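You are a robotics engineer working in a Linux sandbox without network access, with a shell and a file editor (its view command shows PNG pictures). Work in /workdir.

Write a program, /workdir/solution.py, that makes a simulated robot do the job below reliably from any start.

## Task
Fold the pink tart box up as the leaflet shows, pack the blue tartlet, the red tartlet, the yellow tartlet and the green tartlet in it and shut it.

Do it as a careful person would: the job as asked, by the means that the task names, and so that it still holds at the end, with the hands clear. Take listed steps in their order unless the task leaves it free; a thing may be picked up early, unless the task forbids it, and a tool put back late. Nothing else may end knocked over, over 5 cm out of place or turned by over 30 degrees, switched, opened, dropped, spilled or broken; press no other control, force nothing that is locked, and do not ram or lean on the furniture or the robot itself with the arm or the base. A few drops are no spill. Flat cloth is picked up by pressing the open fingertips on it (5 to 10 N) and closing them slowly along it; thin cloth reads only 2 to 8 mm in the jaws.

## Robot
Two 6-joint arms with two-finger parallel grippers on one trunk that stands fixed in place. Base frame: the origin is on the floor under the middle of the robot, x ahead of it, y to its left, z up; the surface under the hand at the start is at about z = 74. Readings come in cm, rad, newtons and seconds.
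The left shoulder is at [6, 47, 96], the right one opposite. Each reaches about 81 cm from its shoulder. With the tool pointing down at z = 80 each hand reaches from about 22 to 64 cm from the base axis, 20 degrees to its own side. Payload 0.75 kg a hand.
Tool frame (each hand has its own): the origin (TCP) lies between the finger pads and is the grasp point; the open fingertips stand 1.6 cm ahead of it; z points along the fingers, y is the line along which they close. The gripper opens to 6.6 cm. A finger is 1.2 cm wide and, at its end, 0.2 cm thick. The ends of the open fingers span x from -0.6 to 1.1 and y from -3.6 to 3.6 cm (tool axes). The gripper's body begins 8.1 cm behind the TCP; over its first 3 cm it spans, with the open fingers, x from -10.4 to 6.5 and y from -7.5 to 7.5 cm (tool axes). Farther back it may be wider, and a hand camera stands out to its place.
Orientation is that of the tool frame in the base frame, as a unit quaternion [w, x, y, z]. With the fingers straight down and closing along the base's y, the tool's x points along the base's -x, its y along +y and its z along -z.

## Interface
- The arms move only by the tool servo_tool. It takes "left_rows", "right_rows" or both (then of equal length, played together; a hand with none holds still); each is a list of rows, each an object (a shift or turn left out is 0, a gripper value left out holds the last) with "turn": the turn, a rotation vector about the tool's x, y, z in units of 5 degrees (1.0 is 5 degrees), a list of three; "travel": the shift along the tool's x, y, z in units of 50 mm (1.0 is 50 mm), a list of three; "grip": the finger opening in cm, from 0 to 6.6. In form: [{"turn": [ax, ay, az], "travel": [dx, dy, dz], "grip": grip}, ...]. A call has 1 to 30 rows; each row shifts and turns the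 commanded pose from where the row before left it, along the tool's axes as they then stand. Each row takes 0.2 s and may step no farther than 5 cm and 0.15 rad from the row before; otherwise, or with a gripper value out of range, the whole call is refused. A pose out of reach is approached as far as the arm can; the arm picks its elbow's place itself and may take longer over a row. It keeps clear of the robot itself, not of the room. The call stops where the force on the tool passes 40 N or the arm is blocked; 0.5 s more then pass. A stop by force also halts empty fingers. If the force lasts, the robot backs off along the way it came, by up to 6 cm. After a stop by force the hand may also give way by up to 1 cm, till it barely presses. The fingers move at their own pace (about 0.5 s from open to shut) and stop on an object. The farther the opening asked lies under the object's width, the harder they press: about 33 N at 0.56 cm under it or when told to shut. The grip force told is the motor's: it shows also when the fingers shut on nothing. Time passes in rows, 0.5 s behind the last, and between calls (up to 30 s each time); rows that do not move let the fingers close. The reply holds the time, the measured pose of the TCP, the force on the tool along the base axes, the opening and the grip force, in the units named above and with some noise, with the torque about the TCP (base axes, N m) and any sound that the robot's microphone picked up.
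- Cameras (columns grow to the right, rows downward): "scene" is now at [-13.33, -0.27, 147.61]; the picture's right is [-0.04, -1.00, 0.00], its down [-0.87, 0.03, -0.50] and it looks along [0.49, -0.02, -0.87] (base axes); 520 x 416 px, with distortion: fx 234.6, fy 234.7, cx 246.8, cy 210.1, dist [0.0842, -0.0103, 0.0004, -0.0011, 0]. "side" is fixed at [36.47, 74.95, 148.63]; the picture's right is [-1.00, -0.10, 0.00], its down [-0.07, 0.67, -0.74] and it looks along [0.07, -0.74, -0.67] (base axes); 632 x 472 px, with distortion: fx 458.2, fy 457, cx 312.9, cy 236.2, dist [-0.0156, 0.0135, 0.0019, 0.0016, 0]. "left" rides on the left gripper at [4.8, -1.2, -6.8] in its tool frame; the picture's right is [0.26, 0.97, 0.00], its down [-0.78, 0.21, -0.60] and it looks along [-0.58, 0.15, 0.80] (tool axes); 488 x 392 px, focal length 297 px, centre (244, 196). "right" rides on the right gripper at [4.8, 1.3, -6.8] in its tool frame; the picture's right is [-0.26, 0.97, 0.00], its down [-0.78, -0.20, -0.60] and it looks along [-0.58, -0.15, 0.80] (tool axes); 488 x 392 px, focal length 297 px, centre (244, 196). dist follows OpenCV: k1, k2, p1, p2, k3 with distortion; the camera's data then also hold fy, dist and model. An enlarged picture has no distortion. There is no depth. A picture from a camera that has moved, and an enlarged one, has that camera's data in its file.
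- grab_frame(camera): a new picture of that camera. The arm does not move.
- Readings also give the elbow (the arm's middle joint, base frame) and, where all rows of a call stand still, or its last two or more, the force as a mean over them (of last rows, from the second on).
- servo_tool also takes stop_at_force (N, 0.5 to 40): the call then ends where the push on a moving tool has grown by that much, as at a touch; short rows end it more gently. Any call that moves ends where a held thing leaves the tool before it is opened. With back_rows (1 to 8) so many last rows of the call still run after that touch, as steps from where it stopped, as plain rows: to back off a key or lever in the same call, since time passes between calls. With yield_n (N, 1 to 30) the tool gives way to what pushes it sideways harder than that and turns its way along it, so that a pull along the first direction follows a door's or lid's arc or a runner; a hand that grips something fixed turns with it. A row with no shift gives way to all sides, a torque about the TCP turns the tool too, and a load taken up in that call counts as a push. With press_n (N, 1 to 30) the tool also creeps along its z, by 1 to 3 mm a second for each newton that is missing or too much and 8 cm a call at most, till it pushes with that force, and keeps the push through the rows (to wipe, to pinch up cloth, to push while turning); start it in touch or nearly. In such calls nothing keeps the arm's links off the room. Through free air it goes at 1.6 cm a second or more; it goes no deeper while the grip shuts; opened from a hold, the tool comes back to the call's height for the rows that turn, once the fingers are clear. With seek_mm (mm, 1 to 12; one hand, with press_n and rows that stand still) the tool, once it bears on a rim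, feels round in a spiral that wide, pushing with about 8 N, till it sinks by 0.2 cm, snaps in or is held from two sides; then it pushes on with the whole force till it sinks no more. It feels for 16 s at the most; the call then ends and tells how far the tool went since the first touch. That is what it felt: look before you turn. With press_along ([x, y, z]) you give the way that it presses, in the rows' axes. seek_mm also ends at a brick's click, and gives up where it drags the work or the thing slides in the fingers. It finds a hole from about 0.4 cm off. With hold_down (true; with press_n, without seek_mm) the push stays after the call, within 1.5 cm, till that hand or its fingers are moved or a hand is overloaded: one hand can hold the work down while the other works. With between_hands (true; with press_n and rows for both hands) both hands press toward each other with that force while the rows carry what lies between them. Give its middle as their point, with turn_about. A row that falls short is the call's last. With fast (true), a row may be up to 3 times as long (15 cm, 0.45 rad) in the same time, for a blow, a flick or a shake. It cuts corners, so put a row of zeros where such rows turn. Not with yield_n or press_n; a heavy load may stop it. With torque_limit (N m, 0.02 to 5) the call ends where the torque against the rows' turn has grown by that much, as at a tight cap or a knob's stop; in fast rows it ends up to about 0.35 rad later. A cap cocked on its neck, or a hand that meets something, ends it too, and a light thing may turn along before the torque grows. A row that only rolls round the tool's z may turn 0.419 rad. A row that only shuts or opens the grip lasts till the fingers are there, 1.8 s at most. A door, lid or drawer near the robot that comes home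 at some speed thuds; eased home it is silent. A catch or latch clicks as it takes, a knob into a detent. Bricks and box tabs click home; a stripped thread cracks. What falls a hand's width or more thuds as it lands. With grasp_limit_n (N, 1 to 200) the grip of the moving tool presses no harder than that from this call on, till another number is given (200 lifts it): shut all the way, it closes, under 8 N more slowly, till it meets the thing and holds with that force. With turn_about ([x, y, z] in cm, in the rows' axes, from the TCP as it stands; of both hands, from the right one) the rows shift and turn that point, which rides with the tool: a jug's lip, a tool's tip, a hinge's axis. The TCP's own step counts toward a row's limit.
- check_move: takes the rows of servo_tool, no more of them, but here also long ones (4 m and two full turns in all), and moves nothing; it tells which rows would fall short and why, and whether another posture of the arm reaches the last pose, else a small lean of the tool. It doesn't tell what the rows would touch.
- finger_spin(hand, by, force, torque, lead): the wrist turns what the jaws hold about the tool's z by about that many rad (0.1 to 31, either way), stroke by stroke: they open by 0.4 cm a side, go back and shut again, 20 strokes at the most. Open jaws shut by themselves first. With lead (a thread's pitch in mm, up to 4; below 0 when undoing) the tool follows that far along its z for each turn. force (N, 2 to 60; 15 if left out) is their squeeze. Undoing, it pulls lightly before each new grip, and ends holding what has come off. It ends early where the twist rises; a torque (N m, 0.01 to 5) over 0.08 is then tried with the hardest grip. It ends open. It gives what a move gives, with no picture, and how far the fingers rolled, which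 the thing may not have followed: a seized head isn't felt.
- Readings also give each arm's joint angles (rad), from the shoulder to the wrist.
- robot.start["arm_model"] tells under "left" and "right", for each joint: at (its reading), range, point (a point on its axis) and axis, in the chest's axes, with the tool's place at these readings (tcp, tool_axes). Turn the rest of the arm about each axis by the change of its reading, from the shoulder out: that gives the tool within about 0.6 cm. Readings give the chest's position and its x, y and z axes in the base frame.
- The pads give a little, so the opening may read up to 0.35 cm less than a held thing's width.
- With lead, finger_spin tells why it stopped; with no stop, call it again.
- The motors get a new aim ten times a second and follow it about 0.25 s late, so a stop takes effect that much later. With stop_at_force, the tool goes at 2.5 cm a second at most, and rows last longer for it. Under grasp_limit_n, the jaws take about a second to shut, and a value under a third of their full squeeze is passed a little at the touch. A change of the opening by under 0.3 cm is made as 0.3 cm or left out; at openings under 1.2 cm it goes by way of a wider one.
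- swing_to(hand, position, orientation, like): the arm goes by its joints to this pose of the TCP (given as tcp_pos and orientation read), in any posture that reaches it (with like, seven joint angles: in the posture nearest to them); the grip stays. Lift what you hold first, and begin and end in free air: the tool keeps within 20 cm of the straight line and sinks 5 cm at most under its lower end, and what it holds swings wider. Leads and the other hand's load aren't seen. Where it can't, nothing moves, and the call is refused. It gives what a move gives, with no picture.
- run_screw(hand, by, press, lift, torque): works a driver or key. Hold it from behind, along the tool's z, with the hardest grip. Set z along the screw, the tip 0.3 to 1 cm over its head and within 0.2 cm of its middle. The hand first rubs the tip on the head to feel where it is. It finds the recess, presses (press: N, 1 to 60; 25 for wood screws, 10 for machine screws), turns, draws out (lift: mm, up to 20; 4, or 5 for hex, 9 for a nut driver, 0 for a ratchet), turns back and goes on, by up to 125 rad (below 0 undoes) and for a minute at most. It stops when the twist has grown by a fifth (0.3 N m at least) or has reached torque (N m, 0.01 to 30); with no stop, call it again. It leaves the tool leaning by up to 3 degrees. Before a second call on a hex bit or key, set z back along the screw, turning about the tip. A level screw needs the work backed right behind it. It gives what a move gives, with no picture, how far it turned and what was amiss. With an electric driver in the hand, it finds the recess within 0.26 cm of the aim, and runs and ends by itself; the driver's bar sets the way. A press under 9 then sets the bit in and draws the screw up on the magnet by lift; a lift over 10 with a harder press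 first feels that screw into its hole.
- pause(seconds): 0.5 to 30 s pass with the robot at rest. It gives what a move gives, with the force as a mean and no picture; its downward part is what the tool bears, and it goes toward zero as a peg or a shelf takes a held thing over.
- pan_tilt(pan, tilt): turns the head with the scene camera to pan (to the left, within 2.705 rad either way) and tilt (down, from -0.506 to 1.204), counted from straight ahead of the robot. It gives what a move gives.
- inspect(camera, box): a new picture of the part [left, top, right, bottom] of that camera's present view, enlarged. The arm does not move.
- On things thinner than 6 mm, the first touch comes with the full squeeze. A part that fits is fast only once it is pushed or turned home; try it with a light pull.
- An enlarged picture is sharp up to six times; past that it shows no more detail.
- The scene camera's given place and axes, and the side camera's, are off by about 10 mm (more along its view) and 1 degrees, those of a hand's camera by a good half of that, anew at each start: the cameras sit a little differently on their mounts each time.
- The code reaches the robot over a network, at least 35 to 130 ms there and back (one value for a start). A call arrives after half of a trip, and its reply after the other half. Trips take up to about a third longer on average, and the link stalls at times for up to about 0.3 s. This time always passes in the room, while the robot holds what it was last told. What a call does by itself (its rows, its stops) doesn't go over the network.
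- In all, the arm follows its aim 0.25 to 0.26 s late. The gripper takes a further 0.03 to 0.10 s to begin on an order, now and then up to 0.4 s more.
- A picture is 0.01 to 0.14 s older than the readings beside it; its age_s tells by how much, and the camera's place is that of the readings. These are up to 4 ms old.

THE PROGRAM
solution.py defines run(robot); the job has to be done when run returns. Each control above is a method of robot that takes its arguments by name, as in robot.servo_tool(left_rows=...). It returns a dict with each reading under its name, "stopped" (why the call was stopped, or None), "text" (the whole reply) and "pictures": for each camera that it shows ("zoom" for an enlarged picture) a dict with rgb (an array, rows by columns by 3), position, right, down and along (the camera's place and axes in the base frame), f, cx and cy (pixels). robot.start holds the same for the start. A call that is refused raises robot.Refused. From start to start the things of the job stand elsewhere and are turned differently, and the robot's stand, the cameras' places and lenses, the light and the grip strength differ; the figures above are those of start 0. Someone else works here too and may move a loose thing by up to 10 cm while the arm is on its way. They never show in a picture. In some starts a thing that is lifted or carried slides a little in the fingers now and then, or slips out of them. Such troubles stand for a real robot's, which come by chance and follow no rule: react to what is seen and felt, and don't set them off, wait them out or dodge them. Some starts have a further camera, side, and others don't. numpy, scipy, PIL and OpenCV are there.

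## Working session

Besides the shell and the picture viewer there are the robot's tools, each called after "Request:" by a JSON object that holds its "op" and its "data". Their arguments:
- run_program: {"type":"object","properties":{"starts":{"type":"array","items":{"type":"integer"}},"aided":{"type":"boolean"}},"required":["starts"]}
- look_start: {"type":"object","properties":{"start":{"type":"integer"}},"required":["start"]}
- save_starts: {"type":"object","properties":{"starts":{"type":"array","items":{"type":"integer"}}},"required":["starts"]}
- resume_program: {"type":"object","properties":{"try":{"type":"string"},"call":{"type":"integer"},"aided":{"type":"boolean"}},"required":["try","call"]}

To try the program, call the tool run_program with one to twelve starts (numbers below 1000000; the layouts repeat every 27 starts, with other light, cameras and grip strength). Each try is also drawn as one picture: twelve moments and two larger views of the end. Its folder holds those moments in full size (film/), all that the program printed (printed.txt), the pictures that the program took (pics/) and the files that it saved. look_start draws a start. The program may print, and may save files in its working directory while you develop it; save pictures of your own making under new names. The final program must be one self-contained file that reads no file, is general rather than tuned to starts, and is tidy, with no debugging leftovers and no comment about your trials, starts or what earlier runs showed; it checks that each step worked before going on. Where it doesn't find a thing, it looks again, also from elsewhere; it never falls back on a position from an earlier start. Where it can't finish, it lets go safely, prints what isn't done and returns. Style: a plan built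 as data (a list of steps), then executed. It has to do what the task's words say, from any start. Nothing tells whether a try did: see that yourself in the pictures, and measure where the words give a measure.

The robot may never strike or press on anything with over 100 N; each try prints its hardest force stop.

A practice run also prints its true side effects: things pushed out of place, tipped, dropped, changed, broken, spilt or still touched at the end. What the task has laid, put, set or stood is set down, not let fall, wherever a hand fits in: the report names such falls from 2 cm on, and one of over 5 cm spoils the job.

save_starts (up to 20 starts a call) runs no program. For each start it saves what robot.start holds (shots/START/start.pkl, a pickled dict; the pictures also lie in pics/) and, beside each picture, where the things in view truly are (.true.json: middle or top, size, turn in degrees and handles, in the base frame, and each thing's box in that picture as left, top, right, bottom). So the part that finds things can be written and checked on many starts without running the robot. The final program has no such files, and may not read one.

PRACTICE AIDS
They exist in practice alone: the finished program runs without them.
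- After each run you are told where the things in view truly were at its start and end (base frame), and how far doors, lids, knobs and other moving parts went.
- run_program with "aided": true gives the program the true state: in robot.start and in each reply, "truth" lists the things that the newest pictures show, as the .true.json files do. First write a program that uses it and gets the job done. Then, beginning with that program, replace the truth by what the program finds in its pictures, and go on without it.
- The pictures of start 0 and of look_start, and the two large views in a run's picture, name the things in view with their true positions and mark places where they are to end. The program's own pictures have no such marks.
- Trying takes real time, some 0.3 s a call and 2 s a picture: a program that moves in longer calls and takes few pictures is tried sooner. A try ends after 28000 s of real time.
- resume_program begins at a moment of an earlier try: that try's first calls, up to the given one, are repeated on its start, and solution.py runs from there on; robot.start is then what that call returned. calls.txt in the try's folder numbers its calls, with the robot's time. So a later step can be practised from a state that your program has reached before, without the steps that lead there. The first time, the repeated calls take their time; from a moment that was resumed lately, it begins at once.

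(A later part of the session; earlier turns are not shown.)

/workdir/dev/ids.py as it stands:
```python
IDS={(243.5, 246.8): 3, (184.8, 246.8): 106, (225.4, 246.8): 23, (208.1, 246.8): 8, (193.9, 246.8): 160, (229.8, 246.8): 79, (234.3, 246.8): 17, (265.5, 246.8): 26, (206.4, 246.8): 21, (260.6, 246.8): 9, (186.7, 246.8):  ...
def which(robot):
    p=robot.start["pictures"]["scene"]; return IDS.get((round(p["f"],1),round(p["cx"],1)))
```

```bash
cd /workdir; ls; ls dev; wc -l dev/*.py; cat dev/mk.sh; cat dev/last.sh
```

```text
__pycache__
dev
pics
runs
shots
snap
solution.py
start0
blank.py
calib.py
dbg.py
e1.py
e10.py
e2.py
e3.py
e3b.py
e4.py
e5.py
e6.py
e7.py
e8.py
e9.py
fit0.py
ids.py
kin.py
last.sh
mk.sh
mkids.py
moves.py
peek.py
raw.py
rig.py
sheet.py
sim.py
slackfit.py
stub.py
    6 dev/blank.py
  146 dev/calib.py
   81 dev/dbg.py
   24 dev/e1.py
   11 dev/e10.py
   19 dev/e2.py
   32 dev/e3.py
   20 dev/e3b.py
   33 dev/e4.py
   44 dev/e5.py
   25 dev/e6.py
   22 dev/e7.py
   38 dev/e8.py
   31 dev/e9.py
   47 dev/fit0.py
    3 dev/ids.py
  111 dev/kin.py
    6 dev/mkids.py
  449 dev/moves.py
    8 dev/peek.py
   31 dev/raw.py
  190 dev/rig.py
   13 dev/sheet.py
  186 dev/sim.py
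   28 dev/slackfit.py
   53 dev/stub.py
 1657 total
#!/bin/bash
cd /workdir; for f in "$@"; do if [ $f = dbg ]; then cat dev/ids.py; fi; cat dev/$f.py; echo; echo; done > solution.py
python3 -m py_compile solution.py
#!/bin/bash
cd /workdir; d=$(ls -dt runs/* | head -1); echo $d; cat $d/log.txt
```

```bash
cd /workdir; cat dev/kin.py dev/blank.py dev/rig.py
```

```text
import numpy as np
import cv2
from scipy.spatial.transform import Rotation

SIDE = {"left": 1.0, "right": -1.0}
UP = np.array([0.0, 0.0, 1.0])


def unit(v):
    v = np.asarray(v, float)
    return v / np.linalg.norm(v)


def rot(v):
    return cv2.Rodrigues(np.asarray(v, float))[0]


def rotvec(R):
    return Rotation.from_matrix(R).as_rotvec()


def frame(R=np.eye(3), p=(0, 0, 0)):
    T = np.eye(4)
    T[:3, :3], T[:3, 3] = R, p
    return T


def inv(T):
    return frame(T[:3, :3].T, -T[:3, :3].T @ T[:3, 3])


def apply(T, pts):
    return np.asarray(pts, float) @ T[:3, :3].T + T[:3, 3]


def wrap(a):
    return (a + np.pi) % (2 * np.pi) - np.pi


def rx(a):
    c, s = np.cos(a), np.sin(a)
    return np.array([[1, 0, 0], [0, c, -s], [0, s, c]])


def ry(a):
    c, s = np.cos(a), np.sin(a)
    return np.array([[c, 0, s], [0, 1, 0], [-s, 0, c]])


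def rz(a):
    c, s = np.cos(a), np.sin(a)
    return np.array([[c, -s, 0], [s, c, 0], [0, 0, 1]])


class Kinematics:
    """Closed-form model of one arm: yaw, shoulder, elbow, forearm roll, wrist pitch, wrist roll."""
    UPPER, BEND, FORE, HAND = 30.594, 0.1974, 30.0, 19.98
    LOW = np.array([-3.054, -1.815, 0.035, -3.054, -1.832, -3.054])
    HIGH = np.array([3.054, 1.221, 3.106, 3.054, 2.199, 3.054])

    def __init__(self, hand):
        self.s = -SIDE[hand]
        self.shoulder = np.array([6.0, 47.0 * SIDE[hand], 96.0])

    def chain(self, q):
        """Elbow, wrist and the tool's frame."""
        A = rz(self.s * q[0])
        elbow = self.shoulder + A @ ry(q[1] + self.BEND) @ [0, 0, self.UPPER]
        F = A @ ry(q[1] + q[2])
        wrist = elbow + F[:, 2] * self.FORE
        R = F @ rz(self.s * q[3]) @ ry(q[4]) @ rz(self.s * q[5])
        return elbow, wrist, frame(R, wrist + R[:, 2] * self.HAND)

    def fk(self, q):
        return self.chain(q)[2]

    def ik(self, T, near=None):
        """Joint angles for a tool frame, or None where the wrist is out of reach."""
        w = T[:3, 3] - T[:3, 2] * self.HAND - self.shoulder
        yaw, r, d = np.arctan2(w[1], w[0]), np.hypot(w[0], w[1]), np.linalg.norm(w)
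        c = (d * d - self.UPPER ** 2 - self.FORE ** 2) / (2 * self.UPPER * self.FORE)
        if abs(c) > 1:
            return None
        fold = np.arccos(c)
        lean = np.arctan2(r, w[2]) - np.arctan2(self.FORE * np.sin(fold), self.UPPER + self.FORE * c)
        q1, q2 = lean - self.BEND, fold + self.BEND
        W = (rz(yaw) @ ry(q1 + q2)).T @ T[:3, :3]
        a, b, g = np.arctan2(W[1, 2], W[0, 2]), np.arccos(np.clip(W[2, 2], -1, 1)), np.arctan2(W[2, 1], -W[2, 0])
        options = [np.array([self.s * yaw, q1, q2, self.s * a, b, self.s * g]),
                   np.array([self.s * yaw, q1, q2, self.s * wrap(a + np.pi), -b, self.s * wrap(g + np.pi)])]
        if near is None:
            return options[0]
        return min(options, key=lambda o: np.abs(o - near).sum() + 9 * np.any((o < self.LOW - 0.08) | (o > self.HIGH + 0.08)))

    def jacobian(self, q):
        T = self.fk(q)
        J = np.zeros((6, 6))
        for j in range(6):
            U = self.fk(q + 1e-5 * np.eye(6)[j])
            D = U[:3, :3] @ T[:3, :3].T
            J[:, j] = np.r_[U[:3, 3] - T[:3, 3], D[2, 1], D[0, 2], D[1, 0]] / 1e-5
        return J


def read_pose(reply, hand):
    w, x, y, z = reply[hand + "_orientation"]
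    return frame(Rotation.from_quat([x, y, z, w]).as_matrix(), reply[hand + "_tcp_pos"])


def read_joints(reply, hand):
    return np.delete(np.array(reply[hand + "_joint angles"], float), 2)
CARD = 0.28
WING = [(7.7, 14.5), (8.7, 14.65), (9.9, 15.5), (11.3, 17.3), (12.55, 19.7), (12.55, 26.55), (7.7, 28.45)]
HALF = ([(0, -19.87), (2.8, -19.87), (2.9, -20.19), (6.0, -20.19), (6.15, -19.87), (7.7, -19.87), (7.7, -13.86), (8.16, -13.86),
         (8.35, -13.7), (12.7, -13.7), (13.7, -11.7), (13.7, -7.82), (13.87, -7.82), (13.87, 7.82), (13.7, 7.82), (13.7, 11.7),
         (12.7, 13.7), (8.35, 13.7), (8.16, 13.86), (7.7, 13.86)] + WING + [(7.7, 29.16), (7.2, 29.16), (6.1, 33.95), (0, 33.95)])
OUTLINE = np.array(HALF + [(-x, y) for x, y in HALF[-2:0:-1]])
TABLE = 74.0
TIP = 1.6
OPEN = 6.6


class Failed(Exception):
    """A step that cannot be carried out."""


def delta(x):
    return frame(rot(x[3:]), x[:3])


def blend(A, B, t):
    return frame(A[:3, :3] @ rot(rotvec(A[:3, :3].T @ B[:3, :3]) * t), A[:3, 3] + (B[:3, 3] - A[:3, 3]) * t)


def shifted(T, v):
    return frame(T[:3, :3], T[:3, 3] + v)


class Goal:
    """Where a hand is to be: a pose or joint angles, the finger opening, and the force that it exerts."""

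    def __init__(self, at=None, grip=None, push=(0, 0, 0)):
        self.at, self.grip, self.push = at, grip, np.array(push, float)


class Arm:
    """One arm: its aim, the slack of its joints, and the errors of its readings."""
    SLACK = np.array([0.003, 0.019, 0.010, 0.004, 0.006, 0.003])
    SAG = np.array([0, -0.007, 0.001, 0, -0.003, 0])
    STIFF = np.array([43.0, 200.0, 210.0, 78.0, 37.0, 10.0])

    def __init__(self, hand, reply):
        self.hand, self.kin = hand, Kinematics(hand)
        self.offset = np.zeros(6)
        self.mount = np.eye(4)
        self.learnt = np.zeros((2, 6))
        self.grip = reply[hand + "_gripper_width"]
        self.read(reply)
        self.restart()

    def read(self, reply):
        joints = read_joints(reply, self.hand)
        fine = self.kin.ik(read_pose(reply, self.hand), joints)
        self.q = fine if fine is not None and np.abs(fine - joints).max() < 0.01 else joints
        self.force = np.array(reply[self.hand + "_wrist_force"], float)
        self.width = reply[self.hand + "_gripper_width"]

    def restart(self):
        self.aim, self.way, self.push = self.q.copy(), np.zeros(6), np.zeros(3)
        self.command = self.kin.fk(self.q)

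    def point(self):
        return self.aim, self.grip, self.push

    def pose(self):
        return self.kin.fk(self.q + self.offset)

    def goal(self):
        return self.kin.fk(self.aim + self.offset)

    def solve(self, T, near=None):
        """Joint angles that put the tool truly at T with the wrist bent downward, or None."""
        q = self.kin.ik(T)
        if q is None:
            return None
        q = q - self.offset
        return q if np.all(q > self.kin.LOW + [.05, .05, .3, .05, 1.93, .05]) and np.all(q < self.kin.HIGH - 0.05) else None

    def exerted(self, tip=(0, 0, TIP)):
        """The force that a point of the tool exerts, from how far the joints lag behind their command."""
        J = self.kin.jacobian(self.q)
        lever = self.kin.fk(self.q)[:3, :3] @ tip
        J = (J[:3] + np.cross(J[3:].T, lever).T) / 100
        lag = self.kin.ik(self.command, self.q) - self.q - self.SAG - self.learnt.mean(0)
        doubt = self.SLACK + 0.002
        return np.linalg.lstsq(J.T / (self.STIFF * doubt)[:, None], lag / doubt, rcond=None)[0]

    def learn(self):
        """Corrects the slack of the joints that have come to rest in free air."""
        miss = self.aim - self.q
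        for side, way in enumerate((-1, 1)):
            self.learnt[side] = np.clip(self.learnt[side] + np.where(self.way * way > 0.9, miss, 0), -0.018, 0.018)
        self.way = np.where(np.abs(miss) > 0.001, np.sign(miss), self.way)

    def lead(self, q, grip, push):
        """The joint command for an aim: led by the slack the way that each joint moves, and by its give under the push."""
        self.way = np.clip(self.way + 12 * (q - self.aim) / self.SLACK, -1, 1)
        self.aim, self.grip, self.push = q, grip, push
        slack = self.way * self.SLACK + (self.learnt[0] * (1 - self.way) + self.learnt[1] * (1 + self.way)) / 2
        return self.kin.fk(q + self.SAG + slack + self.kin.jacobian(q)[:3].T @ push / 100 / self.STIFF)

    def parts(self, command):
        step = inv(self.command) @ command
        return int(max(np.linalg.norm(step[:3, 3]) / 4.8, np.linalg.norm(rotvec(step[:3, :3])) / 0.145)) + 1

    def rows(self, command, parts):
        rows, begin = [], self.command
        for i in range(1, parts + 1):
            pose = blend(begin, command, i / parts)
            step, self.command = inv(self.command) @ pose, pose
            rows.append({"travel": (step[:3, 3] / 5).tolist(), "turn": (np.degrees(rotvec(step[:3, :3])) / 5).tolist(),
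                         "grip": float(np.clip(self.grip, 0, OPEN))})
        return rows


class Rig:
    """Both arms, moved in true poses of the base frame."""

    def __init__(self, robot):
        self.robot, self.reply, self.heard = robot, robot.start, ""
        self.arm = {hand: Arm(hand, robot.start) for hand in SIDE}

    def take(self, reply):
        self.reply = reply
        self.heard = getattr(self, "heard", "") + " ".join(line for line in reply["text"].split("\n") if line.startswith("heard"))
        for arm in self.arm.values():
            arm.read(reply)
        return reply

    def play(self, paths, **options):
        """Runs one list of (joints, grip, push) for each hand, all of one length."""
        rows = {hand: [] for hand in paths}
        for points in zip(*paths.values()):
            commands = {hand: self.arm[hand].lead(*point) for hand, point in zip(paths, points)}
            parts = max(self.arm[hand].parts(command) for hand, command in commands.items())
            for hand, command in commands.items():
                rows[hand] += self.arm[hand].rows(command, parts)
        for i in range(0, max(map(len, rows.values())), 30):
            reply = self.take(self.robot.servo_tool(**{hand + "_rows": rows[hand][i:i + 30] for hand in rows}, **options))
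            if reply["stopped"] or "out of reach" in reply["text"]:
                for arm in self.arm.values():
                    arm.restart()
                return False
        return True

    def run(self, stages, speed=2.0, joints=False, **options):
        """Goes through stages {hand: pose or (pose, grip)}: on straight lines, or by the joints."""
        hands = [hand for hand in SIDE if any(hand in stage for stage in stages)]
        paths = {hand: [self.arm[hand].point()] for hand in hands}
        for stage in stages:
            n = stage.get("rows", 1)
            while True:
                legs = {hand: self.leg(hand, paths[hand][-1], stage.get(hand), n, joints) for hand in hands}
                need = max(self.strain(hand, [paths[hand][-1]] + legs[hand], stage.get("speed", speed)) for hand in hands)
                if need <= 1.001:
                    break
                n = max(n + 1, int(n * need))
                if n > 150:
                    raise Failed("a move passes a singular posture")
            for hand in hands:
                paths[hand] += legs[hand]
        return self.play({hand: path[1:] for hand, path in paths.items()}, **options)

    def leg(self, hand, begin, target, n, joints):
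        arm, (q, grip, push) = self.arm[hand], begin
        if target is None:
            return [begin] * n
        goal = target if isinstance(target, Goal) else Goal(target)
        target, end_grip = q if goal.at is None else goal.at, grip if goal.grip is None else goal.grip
        start, points = arm.kin.fk(q + arm.offset), []
        end = target if target.ndim == 1 else arm.solve(target, q) if joints else None
        for i in range(1, n + 1):
            q = begin[0] + (end - begin[0]) * i / n if end is not None else arm.solve(blend(start, target, i / n), q)
            if q is None:
                raise Failed(f"the {hand} arm does not reach {np.round(target[:3, 3])}")
            points.append((q, grip + (end_grip - grip) * i / n, push + (goal.push - push) * i / n))
        return points

    def strain(self, hand, path, speed):
        """The longest step of a path, as a share of what a row may do."""
        poses = [self.arm[hand].kin.fk(q) for q, _, _ in path]
        steps = [inv(a) @ b for a, b in zip(poses, poses[1:])]
        return max(max(np.linalg.norm(s[:3, 3]) for s in steps) / speed, max(np.linalg.norm(rotvec(s[:3, :3])) for s in steps) / 0.1,
                   np.abs(np.diff([q for q, _, _ in path], axis=0)).max() / 0.2)

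    def move(self, speed=2.0, joints=False, **stage):
        return self.run([stage], speed, joints)

    def settle(self, *hands, within=0.12):
        """Works off what is left between aim and reading, for hands in free air."""
        for _ in range(3):
            off = [h for h in hands if np.linalg.norm(self.arm[h].pose()[:3, 3] - self.arm[h].goal()[:3, 3]) > within]
            if not off:
                return
            for hand in off:
                self.arm[hand].learn()
            self.play({h: [self.arm[h].point()] for h in off})
```

```bash
cd /workdir; cat dev/moves.py
```

```text
from functools import partial
X, Y = np.eye(3)[:2]
MID = CARD / 2
HALF_TIP = 0.45
STAND = (17.5, 86.0)


def stance(toward_x=0.0, toward_y=0.0, roll=0.0):
    """A tool that points down, rolled (0: closing along y), its wrist then leant toward y and toward x; in degrees."""
    a, b, c = np.radians([toward_x, toward_y, roll])
    return ry(a) @ rx(-b) @ rz(c) @ ry(np.pi)


def arc(out, angle):
    """The direction of a panel that lay along out and is raised by angle (degrees)."""
    return out * np.cos(np.radians(angle)) + UP * np.sin(np.radians(angle))


def hand_balls(arm, q, grip):
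    """Middles and radii of balls that enclose a hand and its forearm."""
    elbow, wrist, T = arm.kin.chain(q + arm.offset)
    balls = ([(0, y, -8.4, 2.2) for y in (-6, -3, 0, 3, 6)] + [(x, 0, -12.6, 3.1) for x in (-10.5, -7, -3.5)]
             + [(5, -1.2 * SIDE[arm.hand], -8, 1.9), (0, 0, -12, 4), (0, 0, -17, 4.2)]
             + [(0, s * (grip / 2 + y), z, r) for s in (-1, 1) for y, z, r in ((1.6, -5, 2.2), (0.8, -1.8, 1.4))])
    balls = np.array(balls, float)
    fore = wrist + np.linspace(0, 1, 7)[:, None] * (elbow - wrist)
    return np.r_[apply(T, balls[:, :3]), fore], np.r_[balls[:, 3], np.full(7, 4.2)]


class Bench:
    """Moves given in the box's frame: y to the lid, x away from the robot, mirrored where the lid lies to the right."""

    def __init__(self, rig, B):
        self.rig = rig
        self.mirror = np.diag([1.0, np.sign(B[0, 0]), 1.0, 1.0])
        self.front, self.back = ("right", "left") if B[0, 0] > 0 else ("left", "right")
        self.B = B @ np.diag([np.sign(B[0, 0]), 1.0, 1.0, 1.0])

    def goal(self, R, point, grip=0.0, finger=None, push=(0, 0, 0), corner=-UP):
        """The tool turned as R with a fingertip's corner at point; finger and corner are the ways in which they lie."""
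        y = 0.0 if finger is None else np.sign(R[:, 1] @ finger) * grip / 2
        tip = np.array([HALF_TIP * np.clip(R[:, 0] @ corner * 5, -1, 1), y, TIP])
        goal = Goal(self.B @ frame(R, point - R @ tip) @ self.mirror, grip, self.B[:3, :3] @ push)
        goal.tip = self.mirror[:3, :3] @ tip
        return goal

    def leeway(self, hand, goals):
        """How well a path keeps off joint limits, the table, the robot's stand and the other hand; 1 or more is good."""
        arm, other = self.rig.arm[hand], self.rig.arm["left" if hand == "right" else "right"]
        there, size = hand_balls(other, other.aim, other.grip)
        worst = []
        for goal in goals:
            q = arm.solve(goal.at)
            if q is None:
                return -9.0
            here, radii = hand_balls(arm, q, goal.grip)
            inside = np.abs(apply(inv(self.B), here[:11])[:, :2]).max(1) < 8.2 + radii[:11] / 2
            worst.append([(q[4] - 0.1) / 0.25, (q[2] - 0.4) / 0.45, (3.0 - abs(q[3])) / 0.2, (3.0 - abs(q[5])) / 0.15,
                          (np.linalg.norm(here[:, None] - there, axis=2) - radii[:, None] - size).min() / 1.5,
                          (np.where(inside, here[:11, 2] - 4.0, here[:11, 2]) - radii[:11] - TABLE).min() / 2.5,
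                          (np.maximum(here[:, 0] - STAND[0], here[:, 2] - STAND[1]) - radii).min() / 0.5])
        self.why = np.min(worst, 0).round(1)
        return np.min(worst)

    def choose(self, hand, path, options):
        """The first of some options whose path has enough leeway, else the one with the most."""
        scores = [min(self.leeway(hand, path(option)), 1.0) for option in options]
        best = options[int(np.argmax(scores))]
        self.leeway(hand, path(best)); note(self, "choose %s %s" % (best, self.why))
        if max(scores) < 0:
            raise Failed(f"the {hand} hand has no room")
        return best

    def where(self, hand, goal):
        """Where the point that a goal places truly is."""
        return apply(inv(self.B) @ self.rig.arm[hand].pose(), goal.tip)

    def run(self, hand, goals, speed=2.0, rows=1, **options):
        if not self.rig.run([{hand: goal, "rows": rows} for goal in goals], speed, **options):
            raise Failed(f"the {hand} hand was stopped")

    def rise(self, hand, height=14.0, grip=None):
        arm = self.rig.arm[hand]
        T = arm.goal()
        self.run(hand, [Goal(shifted(T, UP * max(TABLE + height - T[2, 3], 0)), grip)], 3.0)

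    def park(self, hand):
        self.rise(hand)
        s = SIDE[hand]
        self.rig.move(3.5, True, **{hand: Goal(frame(stance(-10, 10 * s, -45 * s), [32, 30 * s, TABLE + 22]))})

    def hover(self, hand, goal, gap=1.0, height=12.0, settle=True):
        """Comes down from above to rest a gap over a goal."""
        T = goal.at
        if not self.rig.move(3.5, True, **{hand: Goal(shifted(T, UP * max(TABLE + height - T[2, 3], gap)), goal.grip)}):
            raise Failed(f"the {hand} hand was stopped")
        self.run(hand, [Goal(shifted(T, UP * gap))])
        if settle:
            self.rig.settle(hand)

    def plant(self, hand, goal, force):
        self.run(hand, [goal, Goal(push=-UP * force)], rows=3)

    def bear(self, hand, reading):
        """Presses harder till the hand's force reading has come up to a value."""
        arm = self.rig.arm[hand]
        for _ in range(4):
            missing = reading - np.linalg.norm(arm.force)
            if missing > 1.2:
                self.run(hand, [Goal(push=arm.push - UP * min(missing / 1.7, 5))] * 4)

    def hold(self, hand, R, x, y, force=14.0):
        goal = self.goal(R, [x, y, CARD])
        self.hover(hand, goal)
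        self.plant(hand, goal, force)

    def insist(self, hand, goal, normal, times=4, wait=1.5):
        """Changes the push along a normal until the fingertip rests at its goal."""
        arm, n = self.rig.arm[hand], self.B[:3, :3] @ normal
        for _ in range(times):
            self.rig.take(self.rig.robot.pause(seconds=wait))
            miss = (apply(goal.at, goal.tip) - apply(arm.pose(), goal.tip)) @ n
            give = ((arm.kin.jacobian(arm.q)[:3].T @ n) ** 2 / arm.STIFF).sum() / 100
            note(self, "insist %.2f %.1f" % (miss, arm.push @ n), hand, goal)
            if abs(miss) > 0.08:
                self.run(hand, [Goal(push=arm.push + n * np.clip(miss / give, -3, 3))], rows=2)

    def wait(self, seconds):
        self.rig.take(self.rig.robot.pause(seconds=seconds))

    def prying(self, how, hinge, out, width, angle, shut=0.0, push=(0, 0, 0)):
        """The hand astride a flat panel, rocked by an angle over the fingertip at the hinge."""
        R = rot(np.cross(out, UP) * np.radians(angle - 3)) @ stance(*how)
        return self.goal(R, hinge - out * 0.25 + UP * MID, width + 0.85 - shut, -out, push)

    def pry(self, hand, how, hinge, out, width, angle=36):
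        """Lifts a flat panel's edge: pinches it between hinge and edge, and rocks the hand over the inner fingertip."""
        at, arm = partial(self.prying, how, hinge, out, width), self.rig.arm[hand]

        def squeeze(a):
            goal = at(a, 0.35, -UP * 11)
            goal.grip = width - 1.8
            return goal
        for attempt in range(4):
            self.hover(hand, at(0))
            self.plant(hand, at(0), 11)
            note(self, "planted", hand, at(0))
            self.run(hand, [squeeze(a) for a in np.arange(0, 4.5, 0.8)], rows=2, grasp_limit_n=6)
            g = lambda a: at(a, width + 0.85 - arm.width)
            note(self, "pinched", hand, g(5))
            if arm.width > width - 1.2:
                self.run(hand, [squeeze(a) for a in range(6, angle + 1, 2)])
                self.wait(3)
                note(self, "pried", hand, g(angle))
            held = arm.width > width - 1.4
            self.run(hand, [at(angle if held else 5, 0, -UP * 3)], rows=3)
            self.run(hand, [at(2)], rows=3, grasp_limit_n=200)
            if held:
                return
            self.rise(hand)
            self.locate()
        raise Failed("a panel's edge could not be lifted")

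    def sweeping(self, how, hinge, out, width, angle, force=0.0):
        """The outer fingertip behind a panel that is raised by an angle."""
        along, normal = arc(out, angle), arc(out, angle + 90)
        if angle < 90:
            point = hinge + along * (width - min((90 - angle) / 45, 1)) - UP * 1.3 + out * MID
        else:
            point = hinge + along * (width - 1.3) - normal * MID
        point[2] = max(point[2], 0.4)
        return self.goal(stance(*how), point, width + 0.7, out, normal * force * min(angle / 90, 1))

    def crease(self, hand, stances, hinge, out, width, angle, force):
        """Pries a flat panel up, takes it round its hinge, and holds it overbent till the crease has set."""
        self.locate()
        hinge = np.array([*hinge, MID])
        how = self.choose(hand, lambda how: [self.prying(how, hinge, out, width, a) for a in (0, 18, 36)]
                          + [self.sweeping(how, hinge, out, width, a) for a in (45, 90, angle)], stances)
        self.pry(hand, how, hinge, out, width)
        at = partial(self.sweeping, how, hinge, out, width, force=force)
        self.run(hand, [at(15)], 0.5)
        self.run(hand, [at(a) for a in np.arange(21, 90, 7.0)])
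        note(self, "up", hand, at(84))
        self.run(hand, [at(a) for a in np.linspace(90, angle, 9)])
        self.insist(hand, at(angle), arc(out, angle + 90))
        note(self, "set", hand, at(angle), shot=1)
        self.run(hand, [at(a, force=0) for a in np.linspace(angle, 100, 5)] + [self.goal(stance(*how), hinge + out * 1.5 + UP * (width - 0.5), width + 0.7, out)])
        self.rise(hand)
        note(self, "free")

    def tuck(self, hand, stances, s, e, angle=150):
        """Turns an ear in with the outer finger, then pinches it against its side till the crease has set."""
        self.locate()
        root, outward = np.array([s * 8.16, e * 7.82, 1.8]), s * X

        def along(a):
            return e * Y * np.cos(np.radians(a)) - outward * np.sin(np.radians(a))

        def turn(how, a, gap=0.0):
            return self.goal(stance(*how), root + along(a) * 4.3 - along(a + 90) * (MID + gap), min(OPEN, 3.0 - min(a, 0) / 12), outward, along(a + 90) * max(a, 0) / 90, -e * Y)

        def pinch(how, a, gap=0.0):
            point = root + along(a) * 4.3 - along(a + 90) * (MID + gap)
            grip = min(OPEN, (root - point) @ outward + MID + max(135 - a, 0) / 25)
            return self.goal(stance(*how), point, grip, -outward, corner=-e * Y)
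        how = self.choose(hand, lambda how: [turn(how, -45, 1.6), turn(how, 95), pinch(how, 28, 1.2), pinch(how, 90), pinch(how, angle)], stances)
        self.hover(hand, turn(how, -45, 1.6), 0.0, settle=False)
        self.run(hand, [turn(how, -30, 1.0), turn(how, -15, 0.4)] + [turn(how, a) for a in range(0, 101, 10)], 0.9)
        self.wait(3)
        note(self, "turned", hand, turn(how, 100), shot=1)
        self.run(hand, [turn(how, a) for a in range(80, 39, -20)] + [turn(how, 35, 0.5)])
        self.rise(hand, 9.5)
        self.hover(hand, pinch(how, 28, 1.2), 0.0, 9.5)
        note(self, "again", hand, pinch(how, 28, 1.2))
        self.run(hand, [pinch(how, a) for a in np.linspace(45, angle, 15)])
        self.wait(9)
        note(self, "nipped", hand, pinch(how, angle), shot=1)
        self.run(hand, [pinch(how, a) for a in np.linspace(angle, 90, 5)] + [pinch(how, 85, 1.0)])
        self.rise(hand)
        note(self, "free")

    @staticmethod
    def chain(wall, bend, reach):
        """A point of the inner wall, with the front wall raised by one angle and the inner wall bent from it by another."""
        return np.array([0, -8.16, MID]) + arc(-Y, wall) * 5.7 + arc(-Y, wall + np.interp(bend, [0, 110, 180], [0, 18, 75])) * 0.67 + arc(-Y, wall + bend) * reach

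    def through(self, at, *keys, n=4):
        return [at(*v) for a, b in zip(keys, keys[1:]) for v in np.linspace(a, b, n + 1)[1:]]

    def raise_front(self, hand, stances):
        """Takes the inner wall by its faces, stands the front wall up by it, and holds it till the crease has set."""
        self.locate()
        hinge = np.array([0, -14.53, MID])
        how = self.choose(hand, lambda how: [self.prying(how, hinge, -Y, 5.34, a) for a in (0, 18, 36)], stances)
        self.pry(hand, how, hinge, -Y, 5.34)

        def lift(wall, bend, lap, grip):
            point = self.chain(wall, bend, 5.34 - min((90 - wall - bend) / 45, 1)) - UP * lap - Y * MID
            point[2] = max(point[2], 0.4)
            return self.goal(stance(*how), point, grip, -Y)

        def carry(wall, bend, grip, force):
            return self.goal(stance(how[0], wall + bend - 90, how[2]), self.chain(wall, bend, 2.9), grip, push=Y * force)
        self.run(hand, [lift(0, 15, 1.3, 6.0)], 0.5)
        self.run(hand, self.through(lift, (0, 15, 1.3, 6.0), (0, 35, 1.3, 5.0), (3, 60, 1.6, 3.5), (10, 80, 2.4, 1.6), n=5), 0.6)
        note(self, "lifted", hand, lift(10, 80, 2.4, 1.6), shot=1, az=180, el=10)
        self.run(hand, [carry(10, 80, 0, 1)], rows=4)
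        note(self, "taken", hand, carry(10, 80, 0, 1), shot=1, az=180, el=10)
        self.run(hand, self.through(carry, (10, 80, 0, 1), (50, 42, 0, 2), (86, 10, 0, 2), n=7))
        self.wait(8)
        note(self, "up", hand, carry(86, 10, 0, 2), shot=2, az=180, el=10)
        self.run(hand, self.through(carry, (86, 10, 0, 2), (55, 22, 0, 0), (55, 22, 3, 0)))
        self.run(hand, [Goal(self.rig.arm[hand].goal() @ frame(p=[0, 0, -4.5]))])
        note(self, "free", shot=1, az=180, el=10)

    def roll(self, hand, holder, x=3.5):
        """Curls the inner wall over the ears with one finger while the other backs the front wall, and pinches it."""
        self.locate()
        self.rig.heard = ""

        def at(wall, bend, lean, slack):
            point = self.chain(wall, bend, 3.7) - arc(-Y, wall + bend + 90) * (MID + 0.2 * (wall + bend < 150)) + X * x
            grip = min(OPEN, max(point[1] + 8.16 + MID, 0.95) / np.cos(np.radians(lean)) + slack)
            return self.goal(stance(0, -lean, 0), point, grip, Y, arc(-Y, wall + bend + 90) * min(bend, 100, 200 - bend) / 40)
        keys = [(28, 10, 35, 4), (51, 12, 35, 4), (72, 28, 35, 4), (86, 48, 35, 3), (90, 85, 32, 0.8), (90, 125, 24, 0.6)]
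        self.choose(hand, lambda _: [at(*key) for key in keys], [0])
        first = at(*keys[0])
        self.run(hand, [Goal(shifted(first.at, UP * 6 - self.B[:3, 1] * 1), first.grip), first])
        note(self, "behind", hand, first, shot=1, az=180, el=10)
        self.run(hand, self.through(at, *keys[:4]), 0.8)
        note(self, "wall", hand, at(*keys[3]), shot=1, az=180, el=10)
        self.run(hand, self.through(at, *keys[3:], n=6), 0.8)
        note(self, "over", hand, at(*keys[5]), shot=2, az=180, el=10)
        self.rise(holder)
        self.park(holder)
        self.run(hand, self.through(at, keys[5], (90, 150, 8, 0.6), (90, 165, 0, 0.3)), rows=2)
        note(self, "down", hand, at(90, 165, 0, 0.3))
        nip = self.goal(stance(), [x, -7.82, 2.3], 0, push=-UP * 5)
        self.run(hand, [nip], rows=10)
        note(self, "nip", hand, nip, shot=2, az=180, el=10)

    def latch(self, hand, pincher, stances):
        """Presses the rolled wall's top down while the pinch is eased, till the tabs click into their slots."""
        self.locate()
        y = apply(inv(self.B) @ self.rig.arm[pincher].pose(), [0, 0, TIP])[1] + 0.15

        def at(how, up=0.0):
            R = rz(np.radians(how[1])) @ stance(0, how[0], -90)
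            flank = unit(R @ [-0.324, 0, 1])
            return self.goal(R, np.array([how[2], y, 6.3 + up]) + flank * 1.4)

        def away(how):
            return Goal(shifted(at(how, 5).at, self.B[:3, :3] @ [-3, 3, 0]), 0)
        how = self.choose(hand, lambda how: [at(how), at(how, 1.5), away(how)], stances)
        self.rig.move(3.5, True, **{hand: away(how)})
        self.run(hand, [at(how, 1.0)])
        self.rig.settle(hand)
        note(self, "hover", hand, at(how, 1.0), shot=1, az=200, el=15)
        self.plant(hand, at(how), 8)
        note(self, "planted", hand, at(how))
        self.run(pincher, [Goal(grip=0)], rows=3, grasp_limit_n=6)
        for reading, grip in ((20, 0), (25, 0), (30, 0), (33, 0), (33, 0.95), (35, 0.95), (35, 1.25), (35, 0)):
            if "click" not in self.rig.heard:
                self.bear(hand, reading)
                self.run(pincher, [Goal(grip=grip)])
                self.wait(4)
                note(self, "eased %d %.1f %.2f" % (reading, grip, self.rig.arm[pincher].width), hand, at(how))
        note(self, "latched", hand, at(how), shot=2, az=200, el=15)
        self.run(pincher, [Goal(grip=2.6)] * 3)
        self.run(hand, [at(how), at(how, 1.5)], rows=3)
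        self.run(hand, [away(how)], 3.0)
        self.run(pincher, [Goal(shifted(self.rig.arm[pincher].pose(), UP * 7))], grasp_limit_n=200)
        self.park(hand)
        if "click" not in self.rig.heard:
            raise Failed("the tabs did not click home")

    @staticmethod
    def cover(wall, lid, along=15.3, flap=0.0, reach=0.0):
        """A point of the lid or its flap, with the back wall, the lid and the flap each raised by their angle."""
        return np.array([0, 8.16, MID]) + arc(Y, wall) * 5.7 + arc(Y, wall + lid) * along + arc(Y, wall + lid + flap) * reach

    def behind_lid(self, wall, lid, along, lean, force=0.0):
        """The shut fingers against the outer face of the lid, or of the back wall where along is negative."""
        normal = arc(Y, wall + lid * (along > 0) + 90)
        point = self.cover(wall, lid * (along > 0), along) - normal * MID
        return self.goal(stance(0, lean, -90), point, push=normal * force, corner=normal)

    def lift_lid(self, hand, lifter):
        """Lifts the lid by its near wing, so that the other hand can prop the back wall from behind."""
        self.locate()

        def wing(wall, lid, grip=0.0, back=0.0):
            R = stance(0, -38 - (wall + lid) * 0.68, 90)
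            return self.goal(R, self.cover(wall, lid, 7.0, 90, 2.6) - X * 7.6 - R[:, 2] * back, grip, corner=np.zeros(3))
        self.choose(lifter, lambda _: [wing(0, 0, 3.5, 4), wing(0, 0), wing(42, 13)], [0])
        self.hover(lifter, wing(0, 0, 3.5, 4), 0.0, settle=False)
        self.run(lifter, [wing(0, 0, 3.5)])
        self.rig.settle(lifter)
        self.run(lifter, [wing(0, 0)], rows=7, grasp_limit_n=4)
        note(self, "taken", lifter, wing(0, 0), shot=2, az=180, el=10, at=(0, 18, 6), half=22)
        self.run(lifter, self.through(wing, (0, 0), (20, 3), (42, 13), n=12))
        note(self, "lifted", lifter, wing(42, 13), shot=2, az=180, el=10, at=(0, 18, 6), half=22)
        prop = self.behind_lid(37, 13, 4.0, 63)
        away = Goal(shifted(prop.at, self.B[:3, 1] * 9 + UP * 3), 0)
        self.choose(hand, lambda _: [away, prop], [0])
        self.hover(hand, away, 0.0, settle=False)
        self.run(hand, [prop])
        note(self, "under", hand, prop, shot=2, az=180, el=10, at=(0, 18, 6), half=22)
        self.run(lifter, self.through(wing, (42, 13), (37, 13)) + [wing(37, 13, 3.5)] * 3 + [wing(37, 13, 3.5, 8)])
        self.park(lifter)

    def shut(self, hand, guide):
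        """Stands the back wall up against a hand before the front wall, lays the lid over, and tucks the flap in."""
        foot = self.goal(stance(0, -42, 90), [0, -9.0, 0], OPEN)
        self.hover(guide, Goal(shifted(foot.at, -self.B[:3, 1] * 3.5), OPEN), settle=False)
        self.run(guide, [Goal(shifted(foot.at, UP), push=self.B[:3, 1] * 1.5)], 0.8)
        self.plant(guide, foot, 8)
        note(self, "stop", guide, foot)
        at = self.behind_lid
        keys = [(37, 13, 4, 63, 0), (65, 18, 4, 60, 1), (90, 26, 4, 55, 1.5), (91, 48, 4.3, 48, 2.5), (91, 58, 8, 42, 1.5)]
        self.choose(hand, lambda _: [at(*key) for key in keys], [0])
        for a, b in zip(keys, keys[1:]):
            self.run(hand, self.through(at, a, b, n=20), 1.0)
            note(self, "lid %d %d" % b[:2], hand, at(*b), shot=2, az=180, el=10, at=(0, 5, 8), half=20)

        def flap(lid, angle, gap=0.0):
            normal = arc(Y, 90 + lid + angle + 90)
            return self.goal(stance(0, -60, 90), self.cover(90, lid, 15.3, angle, 3.0) - normal * (MID + gap), 5.0, corner=Y, push=normal * (gap == 0))
        self.run(guide, [Goal(shifted(foot.at, UP * 3 - self.B[:3, 1] * 4)), flap(58, 50, 3.0), flap(58, 80, 0.1), flap(58, 105)], 1.5)
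        note(self, "guide", guide, flap(58, 105), shot=2, az=180, el=10)
        self.rig.run([{hand: at(91, a, 8, 42, 2), guide: flap(min(a, 75), 108)} for a in np.linspace(58, 79, 15)], 1.0)
        note(self, "entered", guide, flap(75, 108), shot=2, az=180, el=10)
        self.run(guide, [Goal(shifted(flap(75, 108).at, UP - self.B[:3, 1] * 5))])
        self.run(hand, self.through(at, (91, 79, 8, 42, 2), (91, 90, 8, 42, 3), n=8) + [at(91, 90, 8, 42, f) for f in (6, 9, 12)])
        self.wait(8)
        note(self, "pressed", hand, at(91, 90, 8, 42), shot=2, az=180, el=10)
        self.run(hand, [at(91, 90, 8, 42)], rows=3)
        self.rise(hand, 20)
        note(self, "released", shot=2, az=180, el=10)
        self.wait(8)
        self.park(guide)

    def finger_room(self, goal, tartlets):
        """How far the fingers keep off the box's walls and off some tartlets."""
        t = np.linspace(0, 1, 12)[:, None]
        points = np.concatenate([np.c_[a * (0.55 + 1.75 * t), b * (goal.grip / 2 + 0.2 + 2.5 * t), TIP - 5.4 * t] for a in (-1, 0, 1) for b in (-1, 1)])
        points = apply(goal.at, points)
        x, y, z = apply(inv(self.B), points).T
        if np.abs(apply(inv(self.B), goal.at[:3, 3])[:2]).max() < 8:
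            walls = np.minimum(8.0 - np.abs(x), np.minimum(7.7 - y, y + 7.35))
        else:
            walls = np.maximum(np.abs(x) - 8.8, np.abs(y - 10.5) - 19.3)
        return min([np.where(z < 6, walls, 9).min()]
                   + [np.where(z < 3.2, np.linalg.norm(points[:, :2] - p[:2], axis=1) - 2.7, 9).min() for p in tartlets])

    def grasp(self, point, azimuth, lean, grip):
        R = rz(azimuth) @ ry(np.pi - np.radians(lean))
        goal = Goal(frame(R, point + UP * 1.35 - R[:, 2] * (TIP - 0.15)), grip)
        goal.tip = np.array([0, 0, TIP])
        return goal

    def best_grasp(self, hand, point, lean, grip, others):
        """The way round that suits a grasp best, with its score."""
        way = point - self.rig.arm[hand].kin.shoulder
        options = []
        for turn in np.radians(np.arange(-165, 166, 15)):
            goal = self.grasp(point, np.arctan2(way[1], way[0]) + turn, lean, grip)
            room = self.leeway(hand, [goal, Goal(shifted(goal.at, UP * 9), grip)])
            options.append((min(room, 1.0, self.finger_room(goal, others) / 0.6) - abs(turn) / 20, np.arctan2(way[1], way[0]) + turn))
        return max(options)

    def pack(self, colour):
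        self.locate()
        places = self.find_tartlets()
        point = places.pop(colour)
        others = list(places.values())
        slots = [apply(self.B, [x, y, CARD]) for x in (3.1, -3.1) for y in (-2.7, 3.3)]
        slots = [slot for slot in slots if all(np.linalg.norm(slot[:2] - p[:2]) > 4 for p in others)]
        hand = "left" if point[1] > self.B[1, 3] else "right"
        options = []
        for lean in (18, -18, 26, -26, 10, 0):
            a, pick = self.best_grasp(hand, point, lean, OPEN, others)
            for slot in slots:
                b, place = self.best_grasp(hand, slot, lean, 5.7, others)
                options.append((min(a, b) + 0.3 * ((slot[1] - self.B[1, 3]) * SIDE[hand] < 0), a, b, lean, pick, place, tuple(slot)))
        _, a, b, lean, pick, place, slot = max(options)
        note(self, "pack %s %.1f %.1f lean %d %d %d" % (colour, a, b, lean, np.degrees(pick), np.degrees(place)))
        take, put = self.grasp(point, pick, lean, OPEN), self.grasp(np.array(slot), place, lean, 0.0)
        self.hover(hand, take, 4.0)
        self.run(hand, [take], 1.0)
        self.rig.settle(hand)
        self.run(hand, [Goal(grip=0.0)], rows=8, grasp_limit_n=4)
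        note(self, "taken", hand, take)
        self.run(hand, [Goal(shifted(take.at, UP * 8))], 1.5)
        self.rig.move(2.5, True, **{hand: Goal(shifted(put.at, UP * 8))})
        self.rig.settle(hand)
        self.run(hand, [Goal(shifted(put.at, UP * 1.0))], 1.5)
        self.rig.settle(hand)
        self.run(hand, [put], 0.4)
        note(self, "put", hand, put, shot=2)
        self.run(hand, [Goal(grip=5.9)] * 3)
        self.run(hand, [Goal(shifted(put.at, UP * 8))], 1.5)
        self.park(hand)

    def slide(self, hand, way):
        """Drags the box by the hand that holds it down."""
        arm, way = self.rig.arm[hand], np.array(way, float)
        self.run(hand, [Goal(push=-UP * 7), Goal(shifted(arm.goal(), way), push=unit(way) * 3 - UP * 7), Goal(push=-UP * 7), Goal(push=arm.push)], 0.5, 3)
```

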